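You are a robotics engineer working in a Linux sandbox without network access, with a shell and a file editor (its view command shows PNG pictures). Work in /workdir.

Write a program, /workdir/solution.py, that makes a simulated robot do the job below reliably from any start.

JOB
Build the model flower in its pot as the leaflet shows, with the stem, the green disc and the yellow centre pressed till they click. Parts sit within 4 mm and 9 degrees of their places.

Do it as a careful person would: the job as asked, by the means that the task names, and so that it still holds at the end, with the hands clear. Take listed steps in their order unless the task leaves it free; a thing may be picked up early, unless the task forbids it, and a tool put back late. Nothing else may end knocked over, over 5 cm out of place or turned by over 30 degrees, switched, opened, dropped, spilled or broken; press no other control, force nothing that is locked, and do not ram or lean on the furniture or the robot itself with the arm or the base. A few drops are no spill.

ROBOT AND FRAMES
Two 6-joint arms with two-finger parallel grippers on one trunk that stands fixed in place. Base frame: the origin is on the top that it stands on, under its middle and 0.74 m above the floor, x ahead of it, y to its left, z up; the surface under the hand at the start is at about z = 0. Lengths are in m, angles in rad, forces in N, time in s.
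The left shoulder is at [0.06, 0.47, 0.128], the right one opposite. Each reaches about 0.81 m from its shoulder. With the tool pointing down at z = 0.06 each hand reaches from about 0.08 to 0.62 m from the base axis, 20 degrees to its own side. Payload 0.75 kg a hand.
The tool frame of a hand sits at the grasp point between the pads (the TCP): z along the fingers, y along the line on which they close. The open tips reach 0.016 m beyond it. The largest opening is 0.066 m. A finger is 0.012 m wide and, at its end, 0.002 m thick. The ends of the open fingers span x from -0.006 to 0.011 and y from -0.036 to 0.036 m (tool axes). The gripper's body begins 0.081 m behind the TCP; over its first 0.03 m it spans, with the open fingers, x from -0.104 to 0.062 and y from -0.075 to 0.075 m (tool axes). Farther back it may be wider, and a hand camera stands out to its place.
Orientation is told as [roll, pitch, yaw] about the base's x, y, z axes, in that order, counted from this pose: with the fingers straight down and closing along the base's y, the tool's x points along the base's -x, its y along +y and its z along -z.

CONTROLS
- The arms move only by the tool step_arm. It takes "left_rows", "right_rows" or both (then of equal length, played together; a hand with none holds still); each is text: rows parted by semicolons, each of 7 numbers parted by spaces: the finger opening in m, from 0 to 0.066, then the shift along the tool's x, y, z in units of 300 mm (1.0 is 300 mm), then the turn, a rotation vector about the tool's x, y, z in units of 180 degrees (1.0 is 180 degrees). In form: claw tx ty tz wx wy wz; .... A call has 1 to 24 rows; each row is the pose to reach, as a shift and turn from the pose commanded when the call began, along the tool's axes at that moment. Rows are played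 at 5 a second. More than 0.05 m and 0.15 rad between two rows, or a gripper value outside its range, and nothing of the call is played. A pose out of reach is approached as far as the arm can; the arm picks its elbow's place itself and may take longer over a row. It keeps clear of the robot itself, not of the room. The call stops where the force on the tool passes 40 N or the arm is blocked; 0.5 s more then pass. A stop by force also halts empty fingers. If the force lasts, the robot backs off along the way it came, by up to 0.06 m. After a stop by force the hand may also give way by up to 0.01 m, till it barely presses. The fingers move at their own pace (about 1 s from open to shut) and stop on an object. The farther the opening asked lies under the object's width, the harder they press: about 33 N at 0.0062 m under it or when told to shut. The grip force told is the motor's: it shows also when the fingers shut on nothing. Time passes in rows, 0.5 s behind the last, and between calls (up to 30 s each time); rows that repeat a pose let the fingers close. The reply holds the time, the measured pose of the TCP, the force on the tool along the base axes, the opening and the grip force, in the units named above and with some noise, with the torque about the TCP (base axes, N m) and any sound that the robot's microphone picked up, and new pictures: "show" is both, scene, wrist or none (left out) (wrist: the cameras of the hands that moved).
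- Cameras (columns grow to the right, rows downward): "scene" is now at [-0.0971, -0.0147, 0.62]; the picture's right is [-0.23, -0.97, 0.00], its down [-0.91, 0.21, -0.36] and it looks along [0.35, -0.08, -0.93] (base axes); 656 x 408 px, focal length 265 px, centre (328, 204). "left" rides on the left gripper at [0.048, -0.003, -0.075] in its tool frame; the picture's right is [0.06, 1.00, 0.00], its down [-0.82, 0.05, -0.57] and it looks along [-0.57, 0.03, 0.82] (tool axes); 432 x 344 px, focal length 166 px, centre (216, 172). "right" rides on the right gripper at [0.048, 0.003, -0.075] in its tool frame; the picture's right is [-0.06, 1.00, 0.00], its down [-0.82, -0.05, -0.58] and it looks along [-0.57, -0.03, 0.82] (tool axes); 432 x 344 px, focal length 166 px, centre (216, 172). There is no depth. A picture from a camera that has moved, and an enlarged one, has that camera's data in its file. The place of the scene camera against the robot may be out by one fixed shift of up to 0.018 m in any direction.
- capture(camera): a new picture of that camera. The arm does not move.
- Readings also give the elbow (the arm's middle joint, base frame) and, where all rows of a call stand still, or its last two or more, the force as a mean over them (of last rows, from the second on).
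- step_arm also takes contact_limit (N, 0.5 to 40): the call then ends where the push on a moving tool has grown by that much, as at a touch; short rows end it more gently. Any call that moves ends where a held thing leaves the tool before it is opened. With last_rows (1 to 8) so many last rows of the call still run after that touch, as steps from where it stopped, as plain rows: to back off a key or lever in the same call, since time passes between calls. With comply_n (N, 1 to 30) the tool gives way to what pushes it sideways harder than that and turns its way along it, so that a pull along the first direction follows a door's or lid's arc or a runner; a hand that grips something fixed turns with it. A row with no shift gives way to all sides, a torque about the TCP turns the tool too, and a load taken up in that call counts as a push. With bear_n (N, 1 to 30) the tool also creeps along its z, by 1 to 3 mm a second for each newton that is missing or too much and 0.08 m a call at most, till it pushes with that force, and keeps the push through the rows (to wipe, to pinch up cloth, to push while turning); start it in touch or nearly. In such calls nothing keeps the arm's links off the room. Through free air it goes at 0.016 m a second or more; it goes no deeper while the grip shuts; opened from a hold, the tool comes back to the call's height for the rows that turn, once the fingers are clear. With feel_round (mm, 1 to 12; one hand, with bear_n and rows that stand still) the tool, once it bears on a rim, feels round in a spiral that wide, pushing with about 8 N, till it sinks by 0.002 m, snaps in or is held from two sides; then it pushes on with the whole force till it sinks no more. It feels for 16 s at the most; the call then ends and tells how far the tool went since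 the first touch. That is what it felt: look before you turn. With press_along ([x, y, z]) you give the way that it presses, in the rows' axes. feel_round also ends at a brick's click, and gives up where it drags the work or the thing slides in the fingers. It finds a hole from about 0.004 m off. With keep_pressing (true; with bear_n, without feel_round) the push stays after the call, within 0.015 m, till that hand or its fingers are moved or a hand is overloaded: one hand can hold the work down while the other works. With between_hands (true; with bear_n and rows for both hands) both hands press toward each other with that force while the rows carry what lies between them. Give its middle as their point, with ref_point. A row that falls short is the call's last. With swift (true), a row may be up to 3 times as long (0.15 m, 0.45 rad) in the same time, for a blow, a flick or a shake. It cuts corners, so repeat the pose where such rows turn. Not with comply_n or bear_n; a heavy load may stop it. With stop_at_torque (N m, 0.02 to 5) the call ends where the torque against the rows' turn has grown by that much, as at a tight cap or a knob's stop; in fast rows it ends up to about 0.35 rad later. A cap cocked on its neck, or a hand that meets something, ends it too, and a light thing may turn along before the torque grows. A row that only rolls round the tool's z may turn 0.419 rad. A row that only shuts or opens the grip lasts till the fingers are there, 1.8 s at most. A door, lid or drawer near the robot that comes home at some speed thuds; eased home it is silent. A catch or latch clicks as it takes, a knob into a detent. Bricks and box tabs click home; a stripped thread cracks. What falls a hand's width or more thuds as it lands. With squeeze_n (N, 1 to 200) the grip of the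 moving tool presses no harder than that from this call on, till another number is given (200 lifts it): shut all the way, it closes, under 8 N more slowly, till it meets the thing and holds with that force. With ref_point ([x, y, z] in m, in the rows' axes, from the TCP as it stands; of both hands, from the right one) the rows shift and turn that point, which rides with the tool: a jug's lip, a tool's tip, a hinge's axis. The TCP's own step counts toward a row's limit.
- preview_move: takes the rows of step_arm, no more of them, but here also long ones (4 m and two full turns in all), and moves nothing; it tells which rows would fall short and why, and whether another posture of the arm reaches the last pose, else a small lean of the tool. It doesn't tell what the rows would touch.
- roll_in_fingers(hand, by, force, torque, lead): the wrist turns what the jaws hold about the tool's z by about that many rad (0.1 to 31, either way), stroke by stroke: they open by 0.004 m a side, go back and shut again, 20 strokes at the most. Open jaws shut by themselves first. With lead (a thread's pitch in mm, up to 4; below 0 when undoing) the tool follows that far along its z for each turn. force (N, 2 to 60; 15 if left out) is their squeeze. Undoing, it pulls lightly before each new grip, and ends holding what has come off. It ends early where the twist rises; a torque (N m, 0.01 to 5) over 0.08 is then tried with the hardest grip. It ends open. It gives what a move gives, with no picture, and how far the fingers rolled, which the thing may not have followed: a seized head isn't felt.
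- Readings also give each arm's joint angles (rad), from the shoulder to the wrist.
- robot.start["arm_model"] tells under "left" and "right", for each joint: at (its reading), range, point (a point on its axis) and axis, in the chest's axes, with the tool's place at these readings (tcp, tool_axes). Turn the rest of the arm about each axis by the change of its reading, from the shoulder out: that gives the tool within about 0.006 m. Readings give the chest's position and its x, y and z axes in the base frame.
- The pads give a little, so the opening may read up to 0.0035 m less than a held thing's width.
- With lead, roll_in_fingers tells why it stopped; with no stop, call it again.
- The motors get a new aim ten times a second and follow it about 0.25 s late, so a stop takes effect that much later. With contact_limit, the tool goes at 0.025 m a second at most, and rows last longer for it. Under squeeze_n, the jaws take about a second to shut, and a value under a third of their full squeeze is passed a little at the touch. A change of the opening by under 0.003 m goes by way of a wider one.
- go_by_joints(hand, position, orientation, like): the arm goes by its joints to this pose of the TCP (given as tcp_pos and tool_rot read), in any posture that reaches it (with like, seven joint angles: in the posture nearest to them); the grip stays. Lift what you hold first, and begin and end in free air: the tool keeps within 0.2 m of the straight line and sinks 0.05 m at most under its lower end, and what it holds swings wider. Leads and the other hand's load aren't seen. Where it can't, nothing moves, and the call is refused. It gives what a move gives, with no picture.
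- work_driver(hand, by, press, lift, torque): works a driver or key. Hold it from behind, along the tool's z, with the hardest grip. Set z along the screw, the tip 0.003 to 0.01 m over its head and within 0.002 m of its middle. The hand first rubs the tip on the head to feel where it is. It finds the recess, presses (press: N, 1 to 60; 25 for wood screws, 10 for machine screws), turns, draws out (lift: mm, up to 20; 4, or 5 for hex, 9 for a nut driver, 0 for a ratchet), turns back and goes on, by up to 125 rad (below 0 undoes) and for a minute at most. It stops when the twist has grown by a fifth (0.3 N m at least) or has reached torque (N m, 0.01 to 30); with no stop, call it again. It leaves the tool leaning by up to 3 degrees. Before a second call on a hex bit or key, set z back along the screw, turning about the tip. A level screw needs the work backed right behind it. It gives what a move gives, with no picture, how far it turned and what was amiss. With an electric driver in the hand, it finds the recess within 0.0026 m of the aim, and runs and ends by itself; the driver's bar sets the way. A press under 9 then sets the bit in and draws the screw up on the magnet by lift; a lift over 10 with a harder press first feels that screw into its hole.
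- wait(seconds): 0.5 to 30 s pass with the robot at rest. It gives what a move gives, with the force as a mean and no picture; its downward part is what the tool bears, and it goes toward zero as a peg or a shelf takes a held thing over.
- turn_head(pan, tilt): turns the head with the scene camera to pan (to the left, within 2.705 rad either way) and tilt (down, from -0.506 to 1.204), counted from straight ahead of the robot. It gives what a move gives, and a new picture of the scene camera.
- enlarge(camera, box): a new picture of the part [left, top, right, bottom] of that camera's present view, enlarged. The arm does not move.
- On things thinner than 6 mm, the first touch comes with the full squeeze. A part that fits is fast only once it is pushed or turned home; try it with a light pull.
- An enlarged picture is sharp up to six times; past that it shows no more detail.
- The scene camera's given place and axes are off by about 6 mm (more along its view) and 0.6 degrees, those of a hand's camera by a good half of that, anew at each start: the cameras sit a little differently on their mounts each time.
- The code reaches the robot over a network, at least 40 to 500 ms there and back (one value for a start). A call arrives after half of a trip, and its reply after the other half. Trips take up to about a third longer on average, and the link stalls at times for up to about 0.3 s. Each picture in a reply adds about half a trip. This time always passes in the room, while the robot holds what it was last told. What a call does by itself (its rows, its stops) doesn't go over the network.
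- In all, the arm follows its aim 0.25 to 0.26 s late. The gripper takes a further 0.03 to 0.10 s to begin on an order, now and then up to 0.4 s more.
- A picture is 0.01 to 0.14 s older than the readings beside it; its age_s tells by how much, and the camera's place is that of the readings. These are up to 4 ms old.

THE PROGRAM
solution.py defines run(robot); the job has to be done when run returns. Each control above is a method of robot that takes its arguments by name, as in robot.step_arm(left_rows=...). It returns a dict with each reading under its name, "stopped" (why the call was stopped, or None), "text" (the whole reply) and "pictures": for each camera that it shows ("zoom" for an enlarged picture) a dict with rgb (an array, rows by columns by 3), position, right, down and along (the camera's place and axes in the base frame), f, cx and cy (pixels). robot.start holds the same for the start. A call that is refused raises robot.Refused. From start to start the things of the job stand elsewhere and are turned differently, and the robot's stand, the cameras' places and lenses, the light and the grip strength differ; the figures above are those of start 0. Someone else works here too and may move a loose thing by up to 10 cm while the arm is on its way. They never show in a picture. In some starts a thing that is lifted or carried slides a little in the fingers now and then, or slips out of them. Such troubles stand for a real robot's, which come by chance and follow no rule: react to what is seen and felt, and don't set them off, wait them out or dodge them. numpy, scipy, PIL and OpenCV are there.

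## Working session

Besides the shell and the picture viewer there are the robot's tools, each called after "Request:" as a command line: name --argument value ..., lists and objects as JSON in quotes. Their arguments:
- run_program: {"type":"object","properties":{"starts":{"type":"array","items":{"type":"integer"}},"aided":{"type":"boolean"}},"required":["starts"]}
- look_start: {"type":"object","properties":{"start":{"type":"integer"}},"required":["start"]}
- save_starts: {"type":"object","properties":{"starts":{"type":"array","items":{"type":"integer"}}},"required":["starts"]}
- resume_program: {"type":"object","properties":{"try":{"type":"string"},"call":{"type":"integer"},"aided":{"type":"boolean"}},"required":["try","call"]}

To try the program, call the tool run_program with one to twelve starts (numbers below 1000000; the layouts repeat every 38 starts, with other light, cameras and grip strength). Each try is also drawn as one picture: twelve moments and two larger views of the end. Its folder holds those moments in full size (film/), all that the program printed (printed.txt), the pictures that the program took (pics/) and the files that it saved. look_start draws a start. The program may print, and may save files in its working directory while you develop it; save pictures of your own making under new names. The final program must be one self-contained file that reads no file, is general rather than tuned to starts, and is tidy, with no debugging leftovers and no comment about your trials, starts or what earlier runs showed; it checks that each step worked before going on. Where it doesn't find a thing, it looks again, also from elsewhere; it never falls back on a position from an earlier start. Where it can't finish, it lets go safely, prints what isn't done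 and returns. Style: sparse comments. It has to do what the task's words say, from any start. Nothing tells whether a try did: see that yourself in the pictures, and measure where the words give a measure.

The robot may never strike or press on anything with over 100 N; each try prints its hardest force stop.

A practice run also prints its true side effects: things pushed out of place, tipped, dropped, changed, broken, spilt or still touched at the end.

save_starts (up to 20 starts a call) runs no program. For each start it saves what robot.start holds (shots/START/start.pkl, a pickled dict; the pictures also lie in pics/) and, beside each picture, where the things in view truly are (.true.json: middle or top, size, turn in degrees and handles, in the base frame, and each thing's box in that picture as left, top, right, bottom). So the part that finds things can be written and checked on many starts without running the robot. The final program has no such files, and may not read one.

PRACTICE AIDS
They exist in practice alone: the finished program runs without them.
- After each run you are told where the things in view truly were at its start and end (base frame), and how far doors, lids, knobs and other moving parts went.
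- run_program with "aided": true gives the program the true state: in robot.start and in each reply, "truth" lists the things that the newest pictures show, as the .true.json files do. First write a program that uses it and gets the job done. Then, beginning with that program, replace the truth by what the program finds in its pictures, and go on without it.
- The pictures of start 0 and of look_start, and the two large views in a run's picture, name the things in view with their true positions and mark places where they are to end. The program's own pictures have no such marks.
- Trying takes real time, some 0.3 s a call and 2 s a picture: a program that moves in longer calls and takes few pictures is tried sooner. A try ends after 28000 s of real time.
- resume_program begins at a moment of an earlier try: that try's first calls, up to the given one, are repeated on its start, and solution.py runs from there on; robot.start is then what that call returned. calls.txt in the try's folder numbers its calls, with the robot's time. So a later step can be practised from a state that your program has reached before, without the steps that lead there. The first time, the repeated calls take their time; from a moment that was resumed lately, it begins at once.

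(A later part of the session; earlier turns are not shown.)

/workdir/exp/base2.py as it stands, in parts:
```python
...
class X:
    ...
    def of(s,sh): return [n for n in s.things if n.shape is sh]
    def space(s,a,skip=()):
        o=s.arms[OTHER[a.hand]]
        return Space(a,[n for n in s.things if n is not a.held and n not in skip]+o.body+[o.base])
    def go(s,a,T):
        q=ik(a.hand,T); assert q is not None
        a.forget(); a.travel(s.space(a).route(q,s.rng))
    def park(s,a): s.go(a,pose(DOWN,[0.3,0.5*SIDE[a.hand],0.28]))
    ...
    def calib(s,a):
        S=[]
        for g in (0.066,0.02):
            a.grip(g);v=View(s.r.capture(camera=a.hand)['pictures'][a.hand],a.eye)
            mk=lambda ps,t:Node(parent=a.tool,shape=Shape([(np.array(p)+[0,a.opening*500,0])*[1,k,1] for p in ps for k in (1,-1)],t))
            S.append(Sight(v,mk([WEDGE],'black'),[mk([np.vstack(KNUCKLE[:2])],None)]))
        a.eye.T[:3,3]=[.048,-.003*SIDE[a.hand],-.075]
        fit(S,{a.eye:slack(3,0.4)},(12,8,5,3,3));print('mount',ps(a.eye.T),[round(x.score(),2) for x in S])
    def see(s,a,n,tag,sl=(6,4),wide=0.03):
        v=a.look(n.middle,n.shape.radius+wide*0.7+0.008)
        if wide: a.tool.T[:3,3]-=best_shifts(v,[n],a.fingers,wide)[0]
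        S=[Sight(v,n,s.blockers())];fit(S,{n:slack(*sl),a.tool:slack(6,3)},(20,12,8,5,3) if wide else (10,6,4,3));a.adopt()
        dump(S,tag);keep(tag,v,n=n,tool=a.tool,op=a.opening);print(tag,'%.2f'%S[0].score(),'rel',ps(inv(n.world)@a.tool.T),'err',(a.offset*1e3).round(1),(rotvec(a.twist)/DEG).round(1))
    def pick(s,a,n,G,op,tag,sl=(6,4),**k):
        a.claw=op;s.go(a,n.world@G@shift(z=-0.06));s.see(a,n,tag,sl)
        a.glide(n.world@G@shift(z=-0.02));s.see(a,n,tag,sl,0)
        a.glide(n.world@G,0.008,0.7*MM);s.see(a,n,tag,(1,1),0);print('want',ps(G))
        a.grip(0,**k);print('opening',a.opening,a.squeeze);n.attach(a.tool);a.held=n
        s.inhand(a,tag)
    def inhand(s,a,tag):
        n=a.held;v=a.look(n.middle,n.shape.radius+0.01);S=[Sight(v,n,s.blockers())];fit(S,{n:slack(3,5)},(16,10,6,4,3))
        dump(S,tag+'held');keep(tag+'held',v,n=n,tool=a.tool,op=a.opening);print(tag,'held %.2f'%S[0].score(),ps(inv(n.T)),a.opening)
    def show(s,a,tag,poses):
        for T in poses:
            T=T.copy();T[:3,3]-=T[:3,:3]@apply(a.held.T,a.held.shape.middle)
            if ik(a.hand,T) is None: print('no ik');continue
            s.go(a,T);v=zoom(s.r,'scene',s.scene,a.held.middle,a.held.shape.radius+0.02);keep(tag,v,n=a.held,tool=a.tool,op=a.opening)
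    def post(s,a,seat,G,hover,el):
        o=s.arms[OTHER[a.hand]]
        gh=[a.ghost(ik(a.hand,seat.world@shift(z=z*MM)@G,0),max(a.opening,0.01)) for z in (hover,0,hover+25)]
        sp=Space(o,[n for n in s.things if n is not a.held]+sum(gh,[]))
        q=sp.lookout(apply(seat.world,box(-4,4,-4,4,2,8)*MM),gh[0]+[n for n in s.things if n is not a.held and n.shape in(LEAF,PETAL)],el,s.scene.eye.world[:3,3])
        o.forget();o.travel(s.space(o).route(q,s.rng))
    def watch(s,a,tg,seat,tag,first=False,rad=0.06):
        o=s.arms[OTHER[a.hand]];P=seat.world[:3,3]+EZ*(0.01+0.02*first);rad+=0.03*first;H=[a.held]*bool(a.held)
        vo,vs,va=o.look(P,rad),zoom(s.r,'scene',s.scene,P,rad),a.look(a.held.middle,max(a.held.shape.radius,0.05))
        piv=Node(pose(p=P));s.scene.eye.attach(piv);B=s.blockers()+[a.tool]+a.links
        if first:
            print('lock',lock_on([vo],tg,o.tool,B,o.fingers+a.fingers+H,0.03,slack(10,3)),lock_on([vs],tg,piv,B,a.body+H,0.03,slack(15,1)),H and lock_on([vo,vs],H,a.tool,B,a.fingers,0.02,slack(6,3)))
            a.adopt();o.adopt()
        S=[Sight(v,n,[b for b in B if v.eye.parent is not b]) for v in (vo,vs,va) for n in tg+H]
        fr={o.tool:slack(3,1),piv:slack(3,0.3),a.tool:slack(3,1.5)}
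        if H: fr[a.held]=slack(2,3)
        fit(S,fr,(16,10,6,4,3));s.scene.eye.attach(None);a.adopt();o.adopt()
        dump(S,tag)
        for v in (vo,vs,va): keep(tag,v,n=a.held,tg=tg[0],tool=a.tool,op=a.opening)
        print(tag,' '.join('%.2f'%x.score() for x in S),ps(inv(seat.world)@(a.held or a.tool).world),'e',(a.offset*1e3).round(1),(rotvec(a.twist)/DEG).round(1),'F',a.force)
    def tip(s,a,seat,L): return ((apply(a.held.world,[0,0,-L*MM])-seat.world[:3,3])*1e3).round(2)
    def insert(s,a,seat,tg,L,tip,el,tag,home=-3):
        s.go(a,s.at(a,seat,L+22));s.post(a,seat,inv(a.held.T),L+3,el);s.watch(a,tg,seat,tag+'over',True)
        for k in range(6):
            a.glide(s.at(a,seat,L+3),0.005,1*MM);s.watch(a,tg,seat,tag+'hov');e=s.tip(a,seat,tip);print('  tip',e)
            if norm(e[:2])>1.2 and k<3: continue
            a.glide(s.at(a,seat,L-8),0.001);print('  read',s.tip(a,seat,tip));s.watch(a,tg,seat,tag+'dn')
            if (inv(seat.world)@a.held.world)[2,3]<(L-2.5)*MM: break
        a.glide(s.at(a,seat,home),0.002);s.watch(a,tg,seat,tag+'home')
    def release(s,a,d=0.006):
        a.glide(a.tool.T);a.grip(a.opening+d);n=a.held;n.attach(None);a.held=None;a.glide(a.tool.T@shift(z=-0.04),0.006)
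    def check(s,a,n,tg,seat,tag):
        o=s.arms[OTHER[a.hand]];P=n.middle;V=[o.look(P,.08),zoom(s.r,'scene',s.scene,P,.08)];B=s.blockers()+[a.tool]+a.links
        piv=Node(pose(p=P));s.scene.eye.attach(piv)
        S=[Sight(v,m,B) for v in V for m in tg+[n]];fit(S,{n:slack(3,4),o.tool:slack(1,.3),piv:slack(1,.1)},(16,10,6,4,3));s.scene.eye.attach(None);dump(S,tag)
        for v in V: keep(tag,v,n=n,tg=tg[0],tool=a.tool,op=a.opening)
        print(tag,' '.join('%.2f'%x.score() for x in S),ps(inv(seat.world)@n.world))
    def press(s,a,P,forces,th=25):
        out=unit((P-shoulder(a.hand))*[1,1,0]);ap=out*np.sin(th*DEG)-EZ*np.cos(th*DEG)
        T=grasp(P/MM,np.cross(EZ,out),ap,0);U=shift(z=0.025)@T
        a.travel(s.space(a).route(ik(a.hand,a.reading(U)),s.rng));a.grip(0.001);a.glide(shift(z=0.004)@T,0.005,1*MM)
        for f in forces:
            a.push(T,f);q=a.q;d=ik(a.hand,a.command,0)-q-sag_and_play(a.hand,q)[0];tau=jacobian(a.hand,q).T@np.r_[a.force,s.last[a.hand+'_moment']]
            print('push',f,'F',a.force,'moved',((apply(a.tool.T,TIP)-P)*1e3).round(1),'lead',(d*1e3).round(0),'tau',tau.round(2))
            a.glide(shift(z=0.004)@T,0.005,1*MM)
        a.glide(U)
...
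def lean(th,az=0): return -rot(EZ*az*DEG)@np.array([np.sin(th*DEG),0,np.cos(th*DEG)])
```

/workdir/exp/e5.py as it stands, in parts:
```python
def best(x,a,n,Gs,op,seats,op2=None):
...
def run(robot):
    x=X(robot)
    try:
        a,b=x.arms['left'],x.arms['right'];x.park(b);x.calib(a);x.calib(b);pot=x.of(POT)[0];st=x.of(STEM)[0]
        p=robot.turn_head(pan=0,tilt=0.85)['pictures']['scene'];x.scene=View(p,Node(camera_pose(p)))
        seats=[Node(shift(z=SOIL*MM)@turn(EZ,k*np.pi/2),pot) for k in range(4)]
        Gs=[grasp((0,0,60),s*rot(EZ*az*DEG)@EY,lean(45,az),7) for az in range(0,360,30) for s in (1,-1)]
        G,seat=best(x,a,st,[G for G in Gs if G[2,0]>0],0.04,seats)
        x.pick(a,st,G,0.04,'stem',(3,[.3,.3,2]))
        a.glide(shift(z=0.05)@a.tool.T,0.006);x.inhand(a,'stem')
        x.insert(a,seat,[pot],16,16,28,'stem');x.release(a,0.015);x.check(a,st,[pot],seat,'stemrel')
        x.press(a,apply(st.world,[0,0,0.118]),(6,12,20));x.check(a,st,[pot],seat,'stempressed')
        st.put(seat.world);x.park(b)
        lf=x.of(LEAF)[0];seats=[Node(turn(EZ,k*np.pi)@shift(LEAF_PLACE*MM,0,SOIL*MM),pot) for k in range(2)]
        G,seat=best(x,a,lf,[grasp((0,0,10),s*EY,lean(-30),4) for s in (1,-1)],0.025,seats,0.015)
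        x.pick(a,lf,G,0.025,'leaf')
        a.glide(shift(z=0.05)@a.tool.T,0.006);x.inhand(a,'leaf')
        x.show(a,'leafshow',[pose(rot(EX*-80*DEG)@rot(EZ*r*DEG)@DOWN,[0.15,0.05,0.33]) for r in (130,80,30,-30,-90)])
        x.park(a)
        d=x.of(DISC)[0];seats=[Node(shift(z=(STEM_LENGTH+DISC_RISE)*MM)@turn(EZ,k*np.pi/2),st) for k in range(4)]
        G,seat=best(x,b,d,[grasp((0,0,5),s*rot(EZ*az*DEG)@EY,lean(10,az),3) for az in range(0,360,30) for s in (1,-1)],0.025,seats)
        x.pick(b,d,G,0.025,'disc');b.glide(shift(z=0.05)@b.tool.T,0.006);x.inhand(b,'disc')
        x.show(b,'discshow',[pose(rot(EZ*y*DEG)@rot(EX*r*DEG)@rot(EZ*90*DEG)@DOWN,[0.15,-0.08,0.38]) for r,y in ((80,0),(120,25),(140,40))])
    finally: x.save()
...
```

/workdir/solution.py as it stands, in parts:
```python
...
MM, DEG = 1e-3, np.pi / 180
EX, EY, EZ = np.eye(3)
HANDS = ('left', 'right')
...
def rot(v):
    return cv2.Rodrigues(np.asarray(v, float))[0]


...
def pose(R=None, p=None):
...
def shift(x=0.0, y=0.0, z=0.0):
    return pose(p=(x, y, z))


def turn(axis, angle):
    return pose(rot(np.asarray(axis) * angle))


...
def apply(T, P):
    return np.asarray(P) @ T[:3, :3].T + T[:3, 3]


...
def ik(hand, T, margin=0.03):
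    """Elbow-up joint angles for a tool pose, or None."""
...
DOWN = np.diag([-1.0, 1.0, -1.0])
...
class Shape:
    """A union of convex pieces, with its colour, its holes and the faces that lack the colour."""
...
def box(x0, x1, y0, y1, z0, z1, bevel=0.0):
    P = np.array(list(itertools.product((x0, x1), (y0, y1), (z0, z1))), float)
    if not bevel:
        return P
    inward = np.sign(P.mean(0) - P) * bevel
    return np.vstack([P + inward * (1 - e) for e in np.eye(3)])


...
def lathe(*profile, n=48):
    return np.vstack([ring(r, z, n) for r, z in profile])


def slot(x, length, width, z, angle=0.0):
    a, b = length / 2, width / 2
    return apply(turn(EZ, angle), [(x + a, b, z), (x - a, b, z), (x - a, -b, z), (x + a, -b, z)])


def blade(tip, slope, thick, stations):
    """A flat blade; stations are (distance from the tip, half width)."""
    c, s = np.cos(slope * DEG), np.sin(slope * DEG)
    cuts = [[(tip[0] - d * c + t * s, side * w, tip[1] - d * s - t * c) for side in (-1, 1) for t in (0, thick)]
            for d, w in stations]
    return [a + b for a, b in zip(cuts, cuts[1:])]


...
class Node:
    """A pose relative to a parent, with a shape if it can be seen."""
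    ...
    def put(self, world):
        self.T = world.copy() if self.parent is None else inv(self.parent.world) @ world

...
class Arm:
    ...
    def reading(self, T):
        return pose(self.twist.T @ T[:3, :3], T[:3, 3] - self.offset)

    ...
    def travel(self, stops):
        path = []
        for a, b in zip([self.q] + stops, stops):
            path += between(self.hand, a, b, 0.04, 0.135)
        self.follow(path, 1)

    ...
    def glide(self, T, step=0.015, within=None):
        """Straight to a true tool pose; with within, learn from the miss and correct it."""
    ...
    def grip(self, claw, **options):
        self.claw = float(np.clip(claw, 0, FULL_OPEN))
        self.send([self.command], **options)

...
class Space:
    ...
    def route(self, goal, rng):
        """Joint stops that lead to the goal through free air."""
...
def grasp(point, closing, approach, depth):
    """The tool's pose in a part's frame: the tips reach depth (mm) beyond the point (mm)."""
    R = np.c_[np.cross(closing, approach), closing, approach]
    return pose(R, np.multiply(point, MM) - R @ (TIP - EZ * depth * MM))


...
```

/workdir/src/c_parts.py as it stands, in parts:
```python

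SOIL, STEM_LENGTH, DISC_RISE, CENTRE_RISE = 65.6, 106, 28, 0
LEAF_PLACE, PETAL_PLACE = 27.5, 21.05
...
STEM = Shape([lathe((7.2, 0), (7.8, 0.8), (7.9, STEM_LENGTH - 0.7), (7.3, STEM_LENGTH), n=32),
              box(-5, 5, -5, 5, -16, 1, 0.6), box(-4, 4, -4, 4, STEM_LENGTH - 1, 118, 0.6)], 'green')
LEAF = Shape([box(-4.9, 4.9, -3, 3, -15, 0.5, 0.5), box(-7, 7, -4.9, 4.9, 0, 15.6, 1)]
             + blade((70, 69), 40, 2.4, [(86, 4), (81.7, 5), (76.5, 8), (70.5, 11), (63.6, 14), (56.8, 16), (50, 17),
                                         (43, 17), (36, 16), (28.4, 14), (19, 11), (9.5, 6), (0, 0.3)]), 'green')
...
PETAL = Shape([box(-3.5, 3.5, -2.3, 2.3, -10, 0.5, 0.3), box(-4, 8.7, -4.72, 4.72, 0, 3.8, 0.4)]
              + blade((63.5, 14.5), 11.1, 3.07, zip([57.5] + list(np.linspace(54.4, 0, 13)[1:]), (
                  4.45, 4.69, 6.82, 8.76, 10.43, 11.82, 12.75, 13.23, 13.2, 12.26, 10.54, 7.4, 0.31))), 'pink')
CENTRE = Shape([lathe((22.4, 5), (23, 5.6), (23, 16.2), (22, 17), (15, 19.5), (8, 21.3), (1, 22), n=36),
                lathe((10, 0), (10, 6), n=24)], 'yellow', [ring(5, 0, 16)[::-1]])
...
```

View /workdir/tmp/a.png

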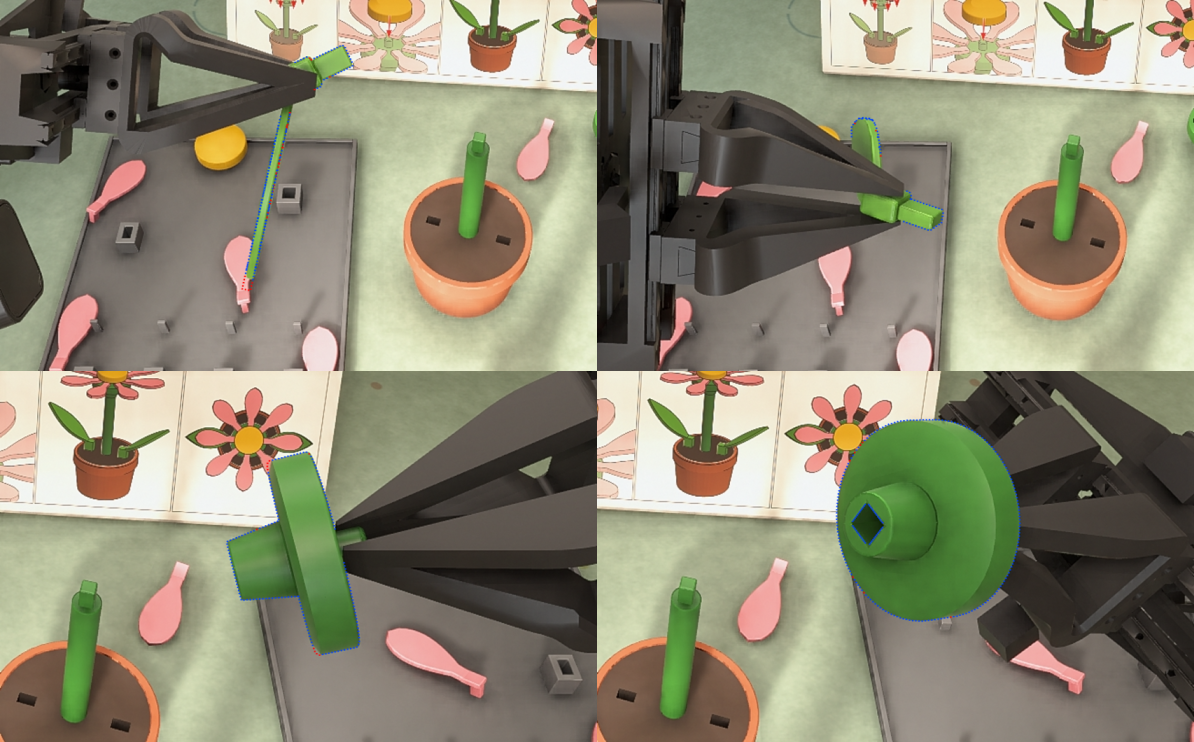

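```bash
cd /workdir && python - <<'E'
s=open('src/c_parts.py').read()
i=s.index("LEAF = ");j=s.index("PETAL = ")
s=s[:i]+'''LEAF = Shape([box(-4.9, 4.9, -3, 3, -15.3, 0.5, 0.6), box(-6.75, 6.75, -5, 5, 0, 15.3, 1)]
             + blade((70.1, 67.7), 38, 3.5, zip((86, 81.7, 76.5, 70.5, 63.6, 56.8, 50, 43, 36, 28.4, 19, 9.5, 0), (
                 4.9, 5.3, 8.2, 11.45, 14.2, 16.05, 16.9, 16.8, 16, 14.1, 10.7, 6.1, 0.3))), 'green')
DISC = Shape([lathe((28.3, 0), (29, -0.7), (29, -11.2), (28.3, -11.9)), lathe((4.5, 0), (4.5, 8.7), (3.7, 9.5), n=20),
              lathe((11.5, -11.8), (8.85, -DISC_RISE), n=24)], 'green',
             [slot(PETAL_PLACE, 7.9, 5.5, 0, k * np.pi / 4) for k in range(8)] + [slot(0, 8.8, 8.8, -DISC_RISE)[::-1]])
'''+s[j:]
s=s.replace("65.6, 106, 28, 0","65.3, 106, 28.7, 0")
open('src/c_parts.py','w').write(s)
s=open('exp/base2.py').read()
s=s.replace("def press(s,a,P,forces,th=25):","def press(s,a,n,P,forces,th=25):")
s=s.replace("a.travel(s.space(a).route(ik(a.hand,a.reading(U)),s.rng));a.grip(0.001);","a.claw=0.05;s.go(a,U);s.see(a,n,'pre',(.01,.01),0.02);a.grip(0.001);")
open('exp/base2.py','w').write(s)
s=open('exp/e5.py').read()
i=s.index("        x.press(a,");j=s.index("    finally")
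s=s[:i]+'''        x.press(a,st,apply(st.world,[0,0,0.118]),(5,10,18));x.check(a,st,[pot],seat,'stempressed')
        st.put(seat.world);x.park(b)
        lf=x.of(LEAF)[0];seats=[Node(turn(EZ,k*np.pi)@shift(LEAF_PLACE*MM,0,SOIL*MM),pot) for k in range(2)]
        G,seat=best(x,a,lf,[grasp((0,0,10),s*EY,lean(t),3) for s in (1,-1) for t in (0,3,6)],0.025,seats,0.015)
        x.pick(a,lf,G,0.04,'leaf')
        a.glide(shift(z=0.05)@a.tool.T,0.006);x.inhand(a,'leaf')
        x.insert(a,seat,[pot,st],15.3,15.3,28,'leaf',3);x.release(a,0.03);x.check(a,lf,[pot,st],seat,'leafrel')
        x.park(a)
        d=x.of(DISC)[0];seats=[Node(shift(z=(STEM_LENGTH+DISC_RISE)*MM)@turn(EZ,k*np.pi/2),st) for k in range(4)]
        G,seat=best(x,b,d,[grasp((0,0,5),s*rot(EZ*az*DEG)@EY,lean(15,az),3) for az in range(0,360,30) for s in (1,-1)],0.025,seats)
        x.pick(b,d,G,0.025,'disc');b.glide(shift(z=0.05)@b.tool.T,0.006);x.inhand(b,'disc')
        x.insert(b,seat,[st,pot],12,28.7,5,'disc',drop=0.023);x.release(b);x.check(b,d,[pot,st],seat,'discrel')
        x.press(b,d,apply(d.world,[0,0,0.0095]),(5,10,18));x.check(b,d,[pot,st],seat,'discpressed');x.park(b)
        seats=[Node(turn(EZ,k*np.pi/4)@shift(PETAL_PLACE*MM),d) for k in range(8)]
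        for p,sg in zip(x.of(PETAL)[1:3],(1,-1)):
            G,seat=best(x,a,p,[grasp((2,0,2),sg*EY,lean(t),3) for t in (0,15)],0.025,seats,0.013);seats.remove(seat)
            x.pick(a,p,G,0.025,'petal');a.glide(shift(z=0.05)@a.tool.T,0.006);x.inhand(a,'petal')
            if sg==1: x.show(a,'petalshow',[pose(rot(EX*-80*DEG)@rot(EZ*r*DEG)@DOWN,[0.15,0.05,0.33]) for r in (130,80,-30)])
            x.insert(a,seat,[d],10,10,28,'petal',0);x.release(a,0.004);x.check(a,p,[d],seat,'petalrel')
        c=x.of(CENTRE)[0]
        G,seat=best(x,a,c,[grasp((0,0,12),s*rot(EZ*az*DEG)@EY,lean(20,az),4) for az in range(0,360,30) for s in (1,-1)],0.066,[Node(turn(EZ,k*np.pi/4),d) for k in range(8)])
        x.pick(a,c,G,0.066,'centre');a.glide(shift(z=0.05)@a.tool.T,0.006);x.inhand(a,'centre');x.park(b)
        x.show(a,'centreshow',[pose(rot(EZ*-y*DEG)@rot(EX*-r*DEG)@rot(EZ*-k*DEG)@DOWN,[0.15,0.08,0.38]) for r,y,k in ((80,0,130),(100,10,110),(120,25,90),(140,40,90))])
'''+s[j:]
open('exp/e5.py','w').write(s)
s=open('exp/base2.py').read()
s=s.replace("tag,home=-3):\n","tag,home=-3,drop=0):\n        s.drop=drop\n").replace("box(-4,4,-4,4,2,8)*MM)","box(-4,4,-4,4,2,8)*MM-EZ*s.drop)").replace("EZ*(0.01+0.02*first)","EZ*(0.01+0.02*first-s.drop)")
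open('exp/base2.py','w').write(s)
E
cat src/*.py exp/dev.py exp/base2.py exp/e5.py > solution.py
```

```text
(no output)
```

Request:
run_program --starts '[7]' --aided true

```text
start 7: the program ran to its end; ended at 90 s after 58 calls; force stops 1, the hardest at 40 N; side effects: none; picture: runs/017_start7/film.png
truly, at the start (base frame, m): weighted flower pot middle [0.288, -0.042, 0.033], turned -107.0 degrees; model petal middle [0.361, 0.259, 0.009], turned -25.0 degrees; model petal middle [0.226, 0.263, 0.009], turned -4.0 degrees; model petal middle [0.282, 0.139, 0.009], turned 12.0 degrees; model petal middle [0.201, 0.069, 0.009], turned 7.0 degrees; model petal middle [0.411, -0.116, 0.003], turned 155.0 degrees; model petal middle [0.129, -0.19, 0.003], turned 34.0 degrees; model petal middle [0.362, -0.287, 0.009], turned 45.0 degrees; model petal middle [0.295, -0.378, 0.009], turned -39.0 degrees; model leaf middle [0.337, 0.368, 0.005], turned -177.0 degrees; model leaf middle [0.446, -0.505, 0.005], turned -69.0 degrees; model stem middle [0.35, 0.106, 0.075], turned -90.0 degrees; slotted blossom disc middle [0.422, -0.195, 0.025], turned -99.0 degrees; yellow flower centre middle [0.405, 0.174, 0.017], turned 64.0 degrees; stem parts board middle [0.29, 0.166, 0.012], turned -90.0 degrees; blossom parts board middle [0.33, -0.295, 0.012], turned -90.0 degrees
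truly, at the end (base frame, m): weighted flower pot middle [0.288, -0.042, 0.033], turned -107.0 degrees; model petal middle [0.361, 0.259, 0.009], turned -25.0 degrees; model petal middle [0.226, 0.263, 0.009], turned -4.0 degrees; model petal middle [0.282, 0.139, 0.009], turned 12.0 degrees; model petal middle [0.201, 0.069, 0.009], turned 7.0 degrees; model petal middle [0.411, -0.116, 0.003], turned 155.0 degrees; model petal middle [0.129, -0.19, 0.003], turned 34.0 degrees; model petal middle [0.362, -0.287, 0.009], turned 45.0 degrees; model petal middle [0.295, -0.378, 0.009], turned -39.0 degrees; model leaf middle [0.337, 0.368, 0.005], turned -177.0 degrees; model leaf middle [0.446, -0.505, 0.005], turned -69.0 degrees; model stem middle [0.288, -0.042, 0.117], turned -16.0 degrees; slotted blossom disc middle [0.422, -0.195, 0.025], turned -99.0 degrees; yellow flower centre middle [0.405, 0.174, 0.017], turned 64.0 degrees; model flower leaflet middle [0.591, -0.033, 0.133], turned -94.0 degrees; blossom parts board middle [0.33, -0.295, 0.012], turned -90.0 degrees
```

```bash
cd /workdir && tail -n +13 runs/017_start7/printed.txt | sed 's/ e \[.*F/ F/; s/ err .*//; s/  */ /g' | cut -c1-170
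```

```text
stemhov 0.94 0.77 0.92 0.78 0.67 0.86 [-0.6 0.6 19.7] [ 0.4 -1. 2.4] F [-3.5 3.1 -3.6]
 tip [-0.13 0.82 3.71]
 read [-0.86 0.57 -8.33]
stemdn 0.91 0.68 0.92 0.66 0.71 0.82 [-0.7 0.2 7.1] [ 0.1 0.2 -0.7] F [ 1.2 -3.7 -0.3]
stemhome 0.89 0.67 0.92 0.75 0.76 0.87 [ 0.2 -0.1 -1.3] [0.8 0.8 1.1] F [ 1.8 -5.6 2. ]
stemrel 0.93 0.69 0.92 0.80 [ 0.4 -0.3 -0.4] [-0. 0.2 0.4]
pre 0.88 rel [ -6.2 8.7 159.9] [-177. 27. 132.2]
 >> 85.1 heard: snap
push 5 F [ 6.8 -15.2 17.8] moved [ 0.1 -0. 4.2] lead [-2. 26. 18. 1. 7. -2.] tau [ 0.02 -8.53 -9.29 0.11 -4.17 -0.03]
 >> 89.2 stops so far: 1, the hardest at 40 N | stopped in row 9 (left hand): the force on the tool passed its limit at 40 N (the readings are from after the stop); the c
 >> 90.3 stops so far: 1, the hardest at 40 N
 2)
 ~~~~~~~~~~~^^^^^^^^^^^^^^^^^^^^^^^^^^^^^^^^^^^^^^^^^^^^^^^^^^^^^^^^^^^^^^^^^^
 File "solution.py", line 714, in follow
 self.send(poses + poses[-1:] * dwell + [fk(self.hand, q + sag + self.bias)])
 ~~~~~~~~~^^^^^^^^^^^^^^^^^^^^^^^^^^^^^^^^^^^^^^^^^^^^^^^^^^^^^^^^^^^^^^^^^^^
 File "solution.py", line 697, in send
 raise Trouble('%s arm stopped: %s' % (self.hand, reply['stopped']))
<run_path>.Trouble: left arm stopped: stopped in row 9 (left hand): the force on the tool passed its limit at 40 N (the readings are from after the stop); the commanded p

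 
```

```bash
cd /workdir && sed -i 's/STIFFNESS = .*/STIFFNESS = np.array([300, 330, 600, 200, 400, 200])/' src/e_arm.py && sed -i 's/(5,10,18)/(3,7,11,16)/g' exp/e5.py && grep -n "stopped in row" runs/017_start7/printed.txt | tail -1 | cut -c150-500; cat src/*.py exp/dev.py exp/base2.py exp/e5.py > solution.py
```

```text
e stop); the commanded pose is now the measured one
```

Request:
run_program --starts '[7]' --aided true

```text
start 7: the program ran to its end; ended at 267 s after 162 calls; force stops 0; side effects: none; picture: runs/018_start7/film.png
truly, at the start (base frame, m): weighted flower pot middle [0.288, -0.042, 0.033], turned -107.0 degrees; model petal middle [0.361, 0.259, 0.009], turned -25.0 degrees; model petal middle [0.226, 0.263, 0.009], turned -4.0 degrees; model petal middle [0.282, 0.139, 0.009], turned 12.0 degrees; model petal middle [0.201, 0.069, 0.009], turned 7.0 degrees; model petal middle [0.411, -0.116, 0.003], turned 155.0 degrees; model petal middle [0.129, -0.19, 0.003], turned 34.0 degrees; model petal middle [0.362, -0.287, 0.009], turned 45.0 degrees; model petal middle [0.295, -0.378, 0.009], turned -39.0 degrees; model leaf middle [0.337, 0.368, 0.005], turned -177.0 degrees; model leaf middle [0.446, -0.505, 0.005], turned -69.0 degrees; model stem middle [0.35, 0.106, 0.075], turned -90.0 degrees; slotted blossom disc middle [0.422, -0.195, 0.025], turned -99.0 degrees; yellow flower centre middle [0.405, 0.174, 0.017], turned 64.0 degrees; stem parts board middle [0.29, 0.166, 0.012], turned -90.0 degrees; blossom parts board middle [0.33, -0.295, 0.012], turned -90.0 degrees
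truly, at the end (base frame, m): weighted flower pot middle [0.288, -0.042, 0.033], turned -107.0 degrees; model petal middle [0.361, 0.259, 0.009], turned -25.0 degrees; model petal middle [0.226, 0.263, 0.009], turned -4.0 degrees; model petal middle [0.282, 0.139, 0.009], turned 12.0 degrees; model petal middle [0.201, 0.069, 0.009], turned 7.0 degrees; model petal middle [0.411, -0.116, 0.003], turned 155.0 degrees; model petal middle [0.129, -0.19, 0.003], turned 34.0 degrees; model petal middle [0.362, -0.287, 0.009], turned 45.0 degrees; model petal middle [0.295, -0.378, 0.009], turned -39.0 degrees; model leaf middle [0.307, 0.017, 0.091], turned 73.0 degrees; model leaf middle [0.446, -0.505, 0.005], turned -69.0 degrees; model stem middle [0.288, -0.042, 0.117], turned -18.0 degrees; slotted blossom disc middle [0.288, -0.042, 0.19], turned -107.0 degrees; yellow flower centre middle [0.405, 0.174, 0.017], turned 64.0 degrees; stem parts board middle [0.29, 0.166, 0.012], turned -90.0 degrees; model flower leaflet middle [0.591, -0.033, 0.133], turned -94.0 degrees
```

```bash
cd /workdir && tail -n +13 runs/018_start7/printed.txt | sed 's/ e \[.*F/ F/; s/ err .*//; s/  */ /g' | cut -c1-170
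```

```text
stemhov 0.95 0.77 0.92 0.74 0.61 0.87 [-1.1 0.5 17.7] [ 0.6 -0.7 1.8] F [-0.3 -0.9 -3.1]
 tip [-0.65 0.88 1.75]
 read [-0.64 -0.35 -6.7 ]
stemdn 0.93 0.66 0.90 0.70 0.80 0.85 [ 0.3 -0.3 8.3] [0.2 0.4 0.6] F [-2.7 2.1 -2.7]
stemhome 0.89 0.63 0.92 0.75 0.78 0.86 [ 0.2 -0.1 -1.1] [0.1 0.1 0.5] F [ 0.9 -3.8 0.6]
stemrel 0.91 0.69 0.92 0.80 [ 0.5 -0.1 -0.4] [ 0. 0.1 -0.2]
pre 0.87 rel [ -6.1 9.3 160.7] [-176.8 26.9 133.1]
 >> 84.8 heard: snap
push 3 F [ 0. -0.1 5.4] moved [ 0.3 -0.7 4.3] lead [ 0. 11. 7. -2. 0. -2.] tau [-0. -3.33 -2.36 0.1 -0.74 -0.01]
push 7 F [-7.1 15.1 -2.7] moved [-0.4 0.3 4.1] lead [-1. 20. 8. 2. -4. -4.] tau [-0.19 -0.07 3.51 -0.2 2.91 -0.06]
push 11 F [-3.9 8.3 4.9] moved [ 0.1 -0.3 4. ] lead [-1. 27. 9. 1. 1. -1.] tau [-0.09 -3.82 -0.68 -0.01 0.9 -0.04]
push 16 F [-0.3 -0.4 13.9] moved [ 0. -0.2 4. ] lead [ 0. 36. 11. -2. 3. -0.] tau [-0.23 -7.54 -5.05 0.03 -0.89 -0.02]
stempressed 0.93 0.76 0.94 0.75 [ 0.5 -0. -1.9] [-0.1 0. 1.1]
room (np.float64(0.013853873976711633), np.float64(-0.003125909080316226)) 6
leaf 0.87 rel [ 12. -10.9 85.4] [178. 3.9 1.8]
leaf 0.93 rel [-2.1 1.4 42. ] [179.8 6.2 0.2]
leaf 0.89 rel [-3.1 0.7 21.4] [-179.6 4.6 0.4]
want [-1.6 0. 23.2] [180. 6. 0.]
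opening 0.0126 27.2
leaf held 0.89 [-1.8 -0.2 21.6] [-178.5 4.9 1.5] 0.0126
leaf held 0.89 [-1.9 -0.5 22. ] [-177.8 4.6 2.1] 0.0125
lock 0.8318126587251167 0.8888499720013184 0.703039455327771
leafover 0.93 0.74 0.72 0.89 0.80 0.59 0.46 0.81 0.88 [ 6.2 2. 41.6] [3.7 2.2 4.4] F [-2.7 6.1 -3.1]
leafhov 0.96 0.73 0.68 0.88 0.85 0.75 0.70 0.65 0.87 [ 0.6 -0.3 18.2] [ 0.1 0.5 -1.1] F [-2.9 6.2 -5. ]
 tip [0.43 0.38 2.95]
 read [ 0.02 -0.46 -5.82]
leafdn 0.96 0.78 0.71 0.89 0.76 0.82 0.85 0.85 0.86 [-1. -0.2 9.8] [-0.8 0.6 -0.8] F [ 3.7 -7.8 1.9]
leafhome 0.95 0.76 0.65 0.88 0.73 0.83 0.86 0.65 0.89 [-1.2 -0.2 9.6] [-0.9 0.6 -1.2] F [ 1.8 -3.3 3.7]
leafrel 0.93 0.66 0.57 0.94 0.67 0.78 [ 0.4 -0.6 0.6] [1.1 1.4 1.5]
room (np.float64(0.025813242636384123), np.float64(0.01759302133772839)) 48
disc 0.97 rel [19.4 0.8 75.8] [178.1 15.3 2.5]
disc 0.98 rel [ 5.8 2.1 38.5] [-179.8 14.7 -0.1]
disc 0.97 rel [ 0.2 0.7 18.8] [-179.8 14.9 0.2]
want [ 0.5 0. 18.3] [180. 15. 0.]
opening 0.0077 27.2
disc held 0.97 [-0. -0.3 18.7] [-179. 15.1 0.4] 0.0077
disc held 0.97 [-0. -0.2 18.7] [-179.3 15. 0.3] 0.0077
lock 0.7495095442971521 0.8830455435551864 0.6843063828768297
discover 0.78 0.00 0.86 0.89 0.76 0.88 0.86 0.65 0.96 [ 7.1 1.3 32.8] [-1.2 -1.4 2.7] F [-2.7 -4.6 -4.2]
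dischov 0.73 0.00 0.78 0.93 0.85 0.94 0.85 0.68 0.97 [ 0.4 0.8 14. ] [ 0. -0.2 0.2] F [6. 9.7 5.8]
 tip [ 0.69 -0.7 -14.72]
 read [ 0.57 0.27 -23.1 ]
discdn 0.76 0.00 0.77 0.91 0.88 0.92 0.84 0.86 0.96 [-0.5 0.3 4.7] [0.1 0.2 0.1] F [5.7 9.8 8.3]
dischome 0.82 0.00 0.81 0.92 0.88 0.89 0.76 0.90 0.97 [-0.5 0.2 -1.7] [-0.1 0.2 0.1] F [3.6 9.6 6.5]
discrel 0.89 0.82 0.76 0.50 0.88 0.95 [-0. 0. -0.] [-0.2 0. 0.1]
pre 0.97 rel [ 8.5 2.8 47.5] [179.7 23.2 -8.6]
 >> 233.9 heard: snap
push 3 F [-1.6 -2.5 -0.9] moved [-0.3 -0.5 0.8] lead [ 1. 5. 7. -1. -7. -1.] tau [ 0.13 0.01 0.78 0.01 0.48 -0.02]
push 7 F [0.3 2.3 5.7] moved [0.2 0.5 0.9] lead [ 1. 11. 10. -2. -1. 3.] tau [ 0.35 -2.43 -2.52 0. -0.78 -0.01]
push 11 F [ 5. 11.5 15.2] moved [0.7 1.3 1.1] lead [-0. 15. 15. 2. -1. 1.] tau [ 0.4 -5.64 -7.8 0.02 -3.1 0.02]
push 16 F [-1. -1.8 8.9] moved [0.7 1.1 1. ] lead [ 1. 21. 17. 0. 0. 1.] tau [ 0.05 -4.6 -3.14 -0.1 -0.5 -0.04]
discpressed 0.91 0.83 0.69 0.45 0.88 0.92 [-0.2 0.2 -0.9] [ 0.1 -0.4 -0.1]
Traceback (most recent call last):
 File "solution.py", line 1067, in run
 try: _run(robot)
 ~~~~^^^^^^^
 File "solution.py", line 1056, in run
 G,seat=best(x,a,p,[grasp((2,0,2),sg*EY,lean(t),3) for t in (0,15)],0.025,seats,0.013);seats.remove(seat)
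 ~~~~^^^^^^^^^^^^^^^^^^^^^^^^^^^^^^^^^^^^^^^^^^^^^^^^^^^^^^^^^^^^^^^^^^^^^^^^^^
 File "solution.py", line 1029, in best
 o=max(out,key=lambda o:o[0]);print('room',o[3:],len(out));return o[1:3]
ValueError: max() iterable argument is empty

 
```

```bash
cd /workdir && python - <<'E'
s=open('src/c_parts.py').read()
s=s.replace("65.3, 106, 28.7, 0","65.3, 106.6, 28.7, 0").replace("-5, 5, -16, 1","-5, 5, -14.8, 1").replace("- 1, 118, 0.6","- 1, 119.2, 0.6")
open('src/c_parts.py','w').write(s)
s=open('exp/e5.py').read()
i=s.index("    x=X(robot)");j=s.index("        seats=[Node(turn(EZ,k*np.pi/4)@shift(PETAL")
s=s[:i]+'''    st=dict(robot.turn_head(pan=0,tilt=0.9))
    for h in HANDS: st['pictures'][h]=robot.capture(camera=h)['pictures'][h]
    robot.start=st;x=X(robot)
    try:
        a,b=x.arms['left'],x.arms['right'];x.calib(a);x.calib(b);d=x.of(DISC)[0]
'''+s[j:]
s=s.replace("zip(x.of(PETAL)[1:3],(1,-1))","zip(x.of(PETAL)[0:3],(1,-1,-1))").replace("for t in (0,15)]","for t in (-15,0,15)]")
open('exp/e7.py','w').write(s)
E
cat src/*.py exp/dev.py exp/base2.py exp/e7.py > solution.py; tail -2 runs/018_start7/calls.txt
```

```text
161 262.4 s enlarge
162 267.3 s step_arm
```

Request:
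resume_program --try "018_start7" --call 162 --aided true

```text
start 7: the program ran to its end; ended at 282 s after 13 calls; force stops 0; side effects: none; picture: runs/019_start7/film.png
truly, at the start (base frame, m): weighted flower pot middle [0.288, -0.042, 0.033], turned -107.0 degrees; model petal middle [0.361, 0.259, 0.009], turned -25.0 degrees; model petal middle [0.226, 0.263, 0.009], turned -4.0 degrees; model petal middle [0.282, 0.139, 0.009], turned 12.0 degrees; model petal middle [0.201, 0.069, 0.009], turned 7.0 degrees; model petal middle [0.411, -0.116, 0.003], turned 155.0 degrees; model petal middle [0.129, -0.19, 0.003], turned 34.0 degrees; model petal middle [0.362, -0.287, 0.009], turned 45.0 degrees; model petal middle [0.295, -0.378, 0.009], turned -39.0 degrees; model leaf middle [0.337, 0.368, 0.005], turned -177.0 degrees; model leaf middle [0.446, -0.505, 0.005], turned -69.0 degrees; model stem middle [0.35, 0.106, 0.075], turned -90.0 degrees; slotted blossom disc middle [0.422, -0.195, 0.025], turned -99.0 degrees; yellow flower centre middle [0.405, 0.174, 0.017], turned 64.0 degrees; stem parts board middle [0.29, 0.166, 0.012], turned -90.0 degrees; blossom parts board middle [0.33, -0.295, 0.012], turned -90.0 degrees
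truly, at the end (base frame, m): weighted flower pot middle [0.288, -0.042, 0.033], turned -107.0 degrees; model petal middle [0.361, 0.259, 0.009], turned -25.0 degrees; model petal middle [0.226, 0.263, 0.009], turned -4.0 degrees; model petal middle [0.282, 0.139, 0.009], turned 12.0 degrees; model petal middle [0.201, 0.069, 0.009], turned 7.0 degrees; model petal middle [0.411, -0.116, 0.003], turned 155.0 degrees; model petal middle [0.129, -0.19, 0.003], turned 34.0 degrees; model petal middle [0.362, -0.287, 0.009], turned 45.0 degrees; model petal middle [0.295, -0.378, 0.009], turned -39.0 degrees; model leaf middle [0.307, 0.017, 0.091], turned 73.0 degrees; model leaf middle [0.446, -0.505, 0.005], turned -69.0 degrees; model stem middle [0.288, -0.042, 0.117], turned -18.0 degrees; slotted blossom disc middle [0.288, -0.042, 0.19], turned -107.0 degrees; yellow flower centre middle [0.405, 0.174, 0.017], turned 64.0 degrees; stem parts board middle [0.29, 0.166, 0.012], turned -90.0 degrees; model flower leaflet middle [0.591, -0.033, 0.133], turned -94.0 degrees
```

```bash
cd /workdir && cat runs/019*/printed.txt | sed 's/ e \[.*F/ F/; s/ err .*//; s/  */ /g' | cut -c1-170
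```

```text
mount [ 48. -4.8 -79.4] [-35. -0. 86.5] [0.81, 0.93]
mount [ 51.2 3.7 -79.5] [-35.2 -0. 93.6] [0.95, 0.95]
Traceback (most recent call last):
 File "solution.py", line 1049, in run
 try: _run(robot)
 ~~~~^^^^^^^
 File "solution.py", line 1038, in run
 G,seat=best(x,a,p,[grasp((2,0,2),sg*EY,lean(t),3) for t in (-15,0,15)],0.025,seats,0.013);seats.remove(seat)
 ~~~~^^^^^^^^^^^^^^^^^^^^^^^^^^^^^^^^^^^^^^^^^^^^^^^^^^^^^^^^^^^^^^^^^^^^^^^^^^^^^^
 File "solution.py", line 1029, in best
 o=max(out,key=lambda o:o[0]);print('room',o[3:],len(out));return o[1:3]
ValueError: max() iterable argument is empty

 
```

```bash
cd /workdir && python - <<'E'
s=open('exp/e7.py').read()
s=s.replace("for p,sg in zip(x.of(PETAL)[0:3],(1,-1,-1))","for p,sg,t in zip(x.of(PETAL)[0:3],(1,-1,-1),(-40,35,35))").replace(" for t in (-15,0,15)]","]").replace("lean(20,az)","lean(30,az)")
open('exp/e7.py','w').write(s)
E
cat src/*.py exp/dev.py exp/base2.py exp/e7.py > solution.py
```

```text
(no output)
```

Request:
resume_program --try "018_start7" --call 162 --aided true

```text
start 7: the program ran to its end; ended at 488 s after 146 calls; force stops 0; side effects: daisy eye is still touched; picture: runs/020_start7/film.png
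truly, at the start (base frame, m): weighted flower pot middle [0.288, -0.042, 0.033], turned -107.0 degrees; model petal middle [0.361, 0.259, 0.009], turned -25.0 degrees; model petal middle [0.226, 0.263, 0.009], turned -4.0 degrees; model petal middle [0.282, 0.139, 0.009], turned 12.0 degrees; model petal middle [0.201, 0.069, 0.009], turned 7.0 degrees; model petal middle [0.411, -0.116, 0.003], turned 155.0 degrees; model petal middle [0.129, -0.19, 0.003], turned 34.0 degrees; model petal middle [0.362, -0.287, 0.009], turned 45.0 degrees; model petal middle [0.295, -0.378, 0.009], turned -39.0 degrees; model leaf middle [0.337, 0.368, 0.005], turned -177.0 degrees; model leaf middle [0.446, -0.505, 0.005], turned -69.0 degrees; model stem middle [0.35, 0.106, 0.075], turned -90.0 degrees; slotted blossom disc middle [0.422, -0.195, 0.025], turned -99.0 degrees; yellow flower centre middle [0.405, 0.174, 0.017], turned 64.0 degrees; stem parts board middle [0.29, 0.166, 0.012], turned -90.0 degrees; blossom parts board middle [0.33, -0.295, 0.012], turned -90.0 degrees
truly, at the end (base frame, m): weighted flower pot middle [0.288, -0.043, 0.033], turned -107.0 degrees; model petal middle [0.273, -0.092, 0.2], turned -107.0 degrees; model petal middle [0.264, 0.003, 0.2], turned 118.0 degrees; model petal middle [0.303, 0.007, 0.2], turned 73.0 degrees; model petal middle [0.199, 0.069, 0.009], turned 7.0 degrees; model petal middle [0.411, -0.116, 0.003], turned 155.0 degrees; model petal middle [0.129, -0.19, 0.003], turned 34.0 degrees; model petal middle [0.362, -0.287, 0.009], turned 45.0 degrees; model petal middle [0.295, -0.378, 0.009], turned -39.0 degrees; model leaf middle [0.307, 0.017, 0.091], turned 73.0 degrees; model leaf middle [0.446, -0.505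, 0.005], turned -69.0 degrees; model stem middle [0.288, -0.043, 0.117], turned -18.0 degrees; slotted blossom disc middle [0.288, -0.043, 0.19], turned -107.0 degrees; yellow flower centre middle [0.165, 0.085, 0.384], turned -126.0 degrees; blossom parts board middle [0.33, -0.295, 0.012], turned -90.0 degrees; stem parts board middle [0.288, 0.167, 0.012], turned -90.0 degrees
```

```bash
cd /workdir && cat runs/020*/printed.txt | sed 's/ e \[.*F/ F/; s/ err .*//; s/  */ /g' | cut -c1-170
```

```text
mount [ 48.1 -4.8 -79.7] [-35. -0. 86.5] [0.83, 0.92]
mount [ 51.1 3.7 -79.5] [-35.2 -0. 93.6] [0.96, 0.95]
room (np.float64(0.006012039311915881), np.float64(0.00044922486068531606)) 3
petal 0.92 rel [-45.3 0.7 56.5] [-176.4 41.2 -176.5]
petal 0.91 rel [-17.2 1.9 29.8] [-179.6 40. -179.4]
petal 0.92 rel [-4.4 1.3 14.4] [-179.7 39.6 -179.5]
want [-4.1 0. 13.9] [180. 40. 180.]
opening 0.0084 27.0
petal held 0.89 [-5.1 -0.9 15.6] [176. 39.3 178. ] 0.0084
petal held 0.94 [-5.4 -1.1 15.7] [174.9 39.2 177.2] 0.0084
lock 0.847505018482906 0.9181735789154716 0.6693945235813724
petalover 0.90 0.57 0.95 0.76 0.40 0.56 [-1.8 1.3 39.1] [ 5.6 -4.5 1.4] F [ 1. -1.4 -1.7]
petalhov 0.94 0.70 0.93 0.86 0.97 0.32 [ 0.3 0.1 13.7] [-3.4 0.1 -1.5] F [-7.2 11.6 -7.8]
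 tip [-0.58 -0.13 3.71]
 read [ 0.15 -0.58 -5.41]
petaldn 0.92 0.93 0.91 0.86 0.97 0.23 [-0.2 0.1 3.7] [ 0.3 -0.1 0.4] F [ 7.2 -10.9 7. ]
petalhome 0.93 0.93 0.90 0.85 0.97 0.27 [-0.3 0.1 3.8] [-0.1 -0.3 0.1] F [-2. 4.6 -0.6]
petalrel 0.85 0.92 0.94 0.83 [ 0.7 -0.2 1.4] [-0.2 7.1 0.1]
room (np.float64(0.0005925839278037811), np.float64(-0.0005639693425213098)) 3
petal 0.81 rel [42.5 -5.3 67.7] [176.6 34.9 -0.4]
petal 0.83 rel [20.8 1.3 29.6] [179.7 34.7 0.1]
petal 0.78 rel [11. 0.1 16.2] [179.4 34.9 -0.3]
want [ 7. 0. 14.4] [180. 35. 0.]
opening 0.0121 26.7
petal held 0.75 [11.4 2.4 15.9] [167.5 34.5 -9.8] 0.0121
petal held 0.76 [11.4 2.4 15.5] [167.5 33.8 -9.7] 0.0121
lock 0.8851110578875495 0.8843420108734881 0.7086657694954605
petalover 0.90 0.84 0.88 0.00 0.88 0.85 [ 4.6 0.7 28.1] [ 3.4 -0.9 -0.9] F [ 0. -1.4 -0.3]
petalhov 0.92 0.85 0.97 0.00 0.87 0.87 [ 0.9 -0.2 11.7] [ 0.6 -0.2 1.3] F [-1.1 3.3 -3.3]
 tip [-0.4 0.88 1.75]
 read [ 0.12 -0.71 -7.51]
petaldn 0.91 0.89 0.95 0.00 0.89 0.88 [0.5 0.4 2.1] [-0.7 -0.5 -1.6] F [ 1.1 -7.6 5.3]
petalhome 0.92 0.82 0.95 0.00 0.86 0.90 [0.9 0.5 2. ] [-0.1 -0.3 -0.8] F [-1.6 7. -2.2]
petalrel 0.93 0.82 0.95 0.77 [ 0.9 -0.4 0.9] [0.9 6.6 0.1]
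room (np.float64(0.004613120858795809), np.float64(-0.0005639693425213099)) 2
petal 0.90 rel [44. -4.9 71.2] [177.5 35.3 0.9]
petal 0.82 rel [20.2 2.3 29.1] [178.5 35. -1.1]
petal 0.74 rel [ 8.1 0.4 14.3] [-180. 35. 0.1]
want [ 7. 0. 14.4] [180. 35. 0.]
opening 0.0105 26.4
petal held 0.72 [ 7.8 -0.6 14.1] [-176.2 35.3 3.3] 0.0105
petal held 0.69 [ 7.8 -0.8 14.7] [-175.2 35.8 4. ] 0.0105
lock 0.8799202827361289 0.9115661921977192 0.7415068987857462
petalover 0.91 0.79 0.93 0.81 0.50 0.78 [ 2.6 0.1 40.9] [2.6 3.4 0.7] F [-5.4 5.6 -3.7]
petalhov 0.95 0.80 0.94 0.79 0.82 0.86 [ 0. -0.2 11.3] [ 0. 0.1 -0. ] F [-1.6 4.1 -3.6]
 tip [ 0.15 -0.03 1.28]
 read [-0.01 -0.21 -5.68]
petaldn 0.95 0.71 0.94 0.83 0.79 0.85 [-0. 0.1 4.5] [0.1 0.2 0.2] F [ 4.9 -5.7 4.4]
petalhome 0.95 0.74 0.94 0.87 0.76 0.85 [0.1 0.1 4.2] [0.1 0.2 0.5] F [ 1.8 -2.2 3. ]
petalrel 0.91 0.89 0.92 0.87 [0.9 0.6 0.9] [-0.1 6.4 -0.1]
room (np.float64(0.005168493508798683), np.float64(0.0050936492804118366)) 43
centre 0.75 rel [36.9 -5.9 83.3] [178.2 33. -1.4]
centre 0.76 rel [15.1 0.8 42.5] [-179.8 29.9 1.3]
centre 0.78 rel [ 4.8 -0.5 24.3] [-179.3 29.9 1.6]
want [ 3.4 0. 23.9] [180. 30. 0.]
opening 0.0451 27.1
centre held 0.73 [ 4.8 0.2 24.6] [-178.7 30.2 2.3] 0.0451
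centre held 0.70 [ 4.9 0.3 24.4] [-178.9 30.9 2.7] 0.0451
 
```

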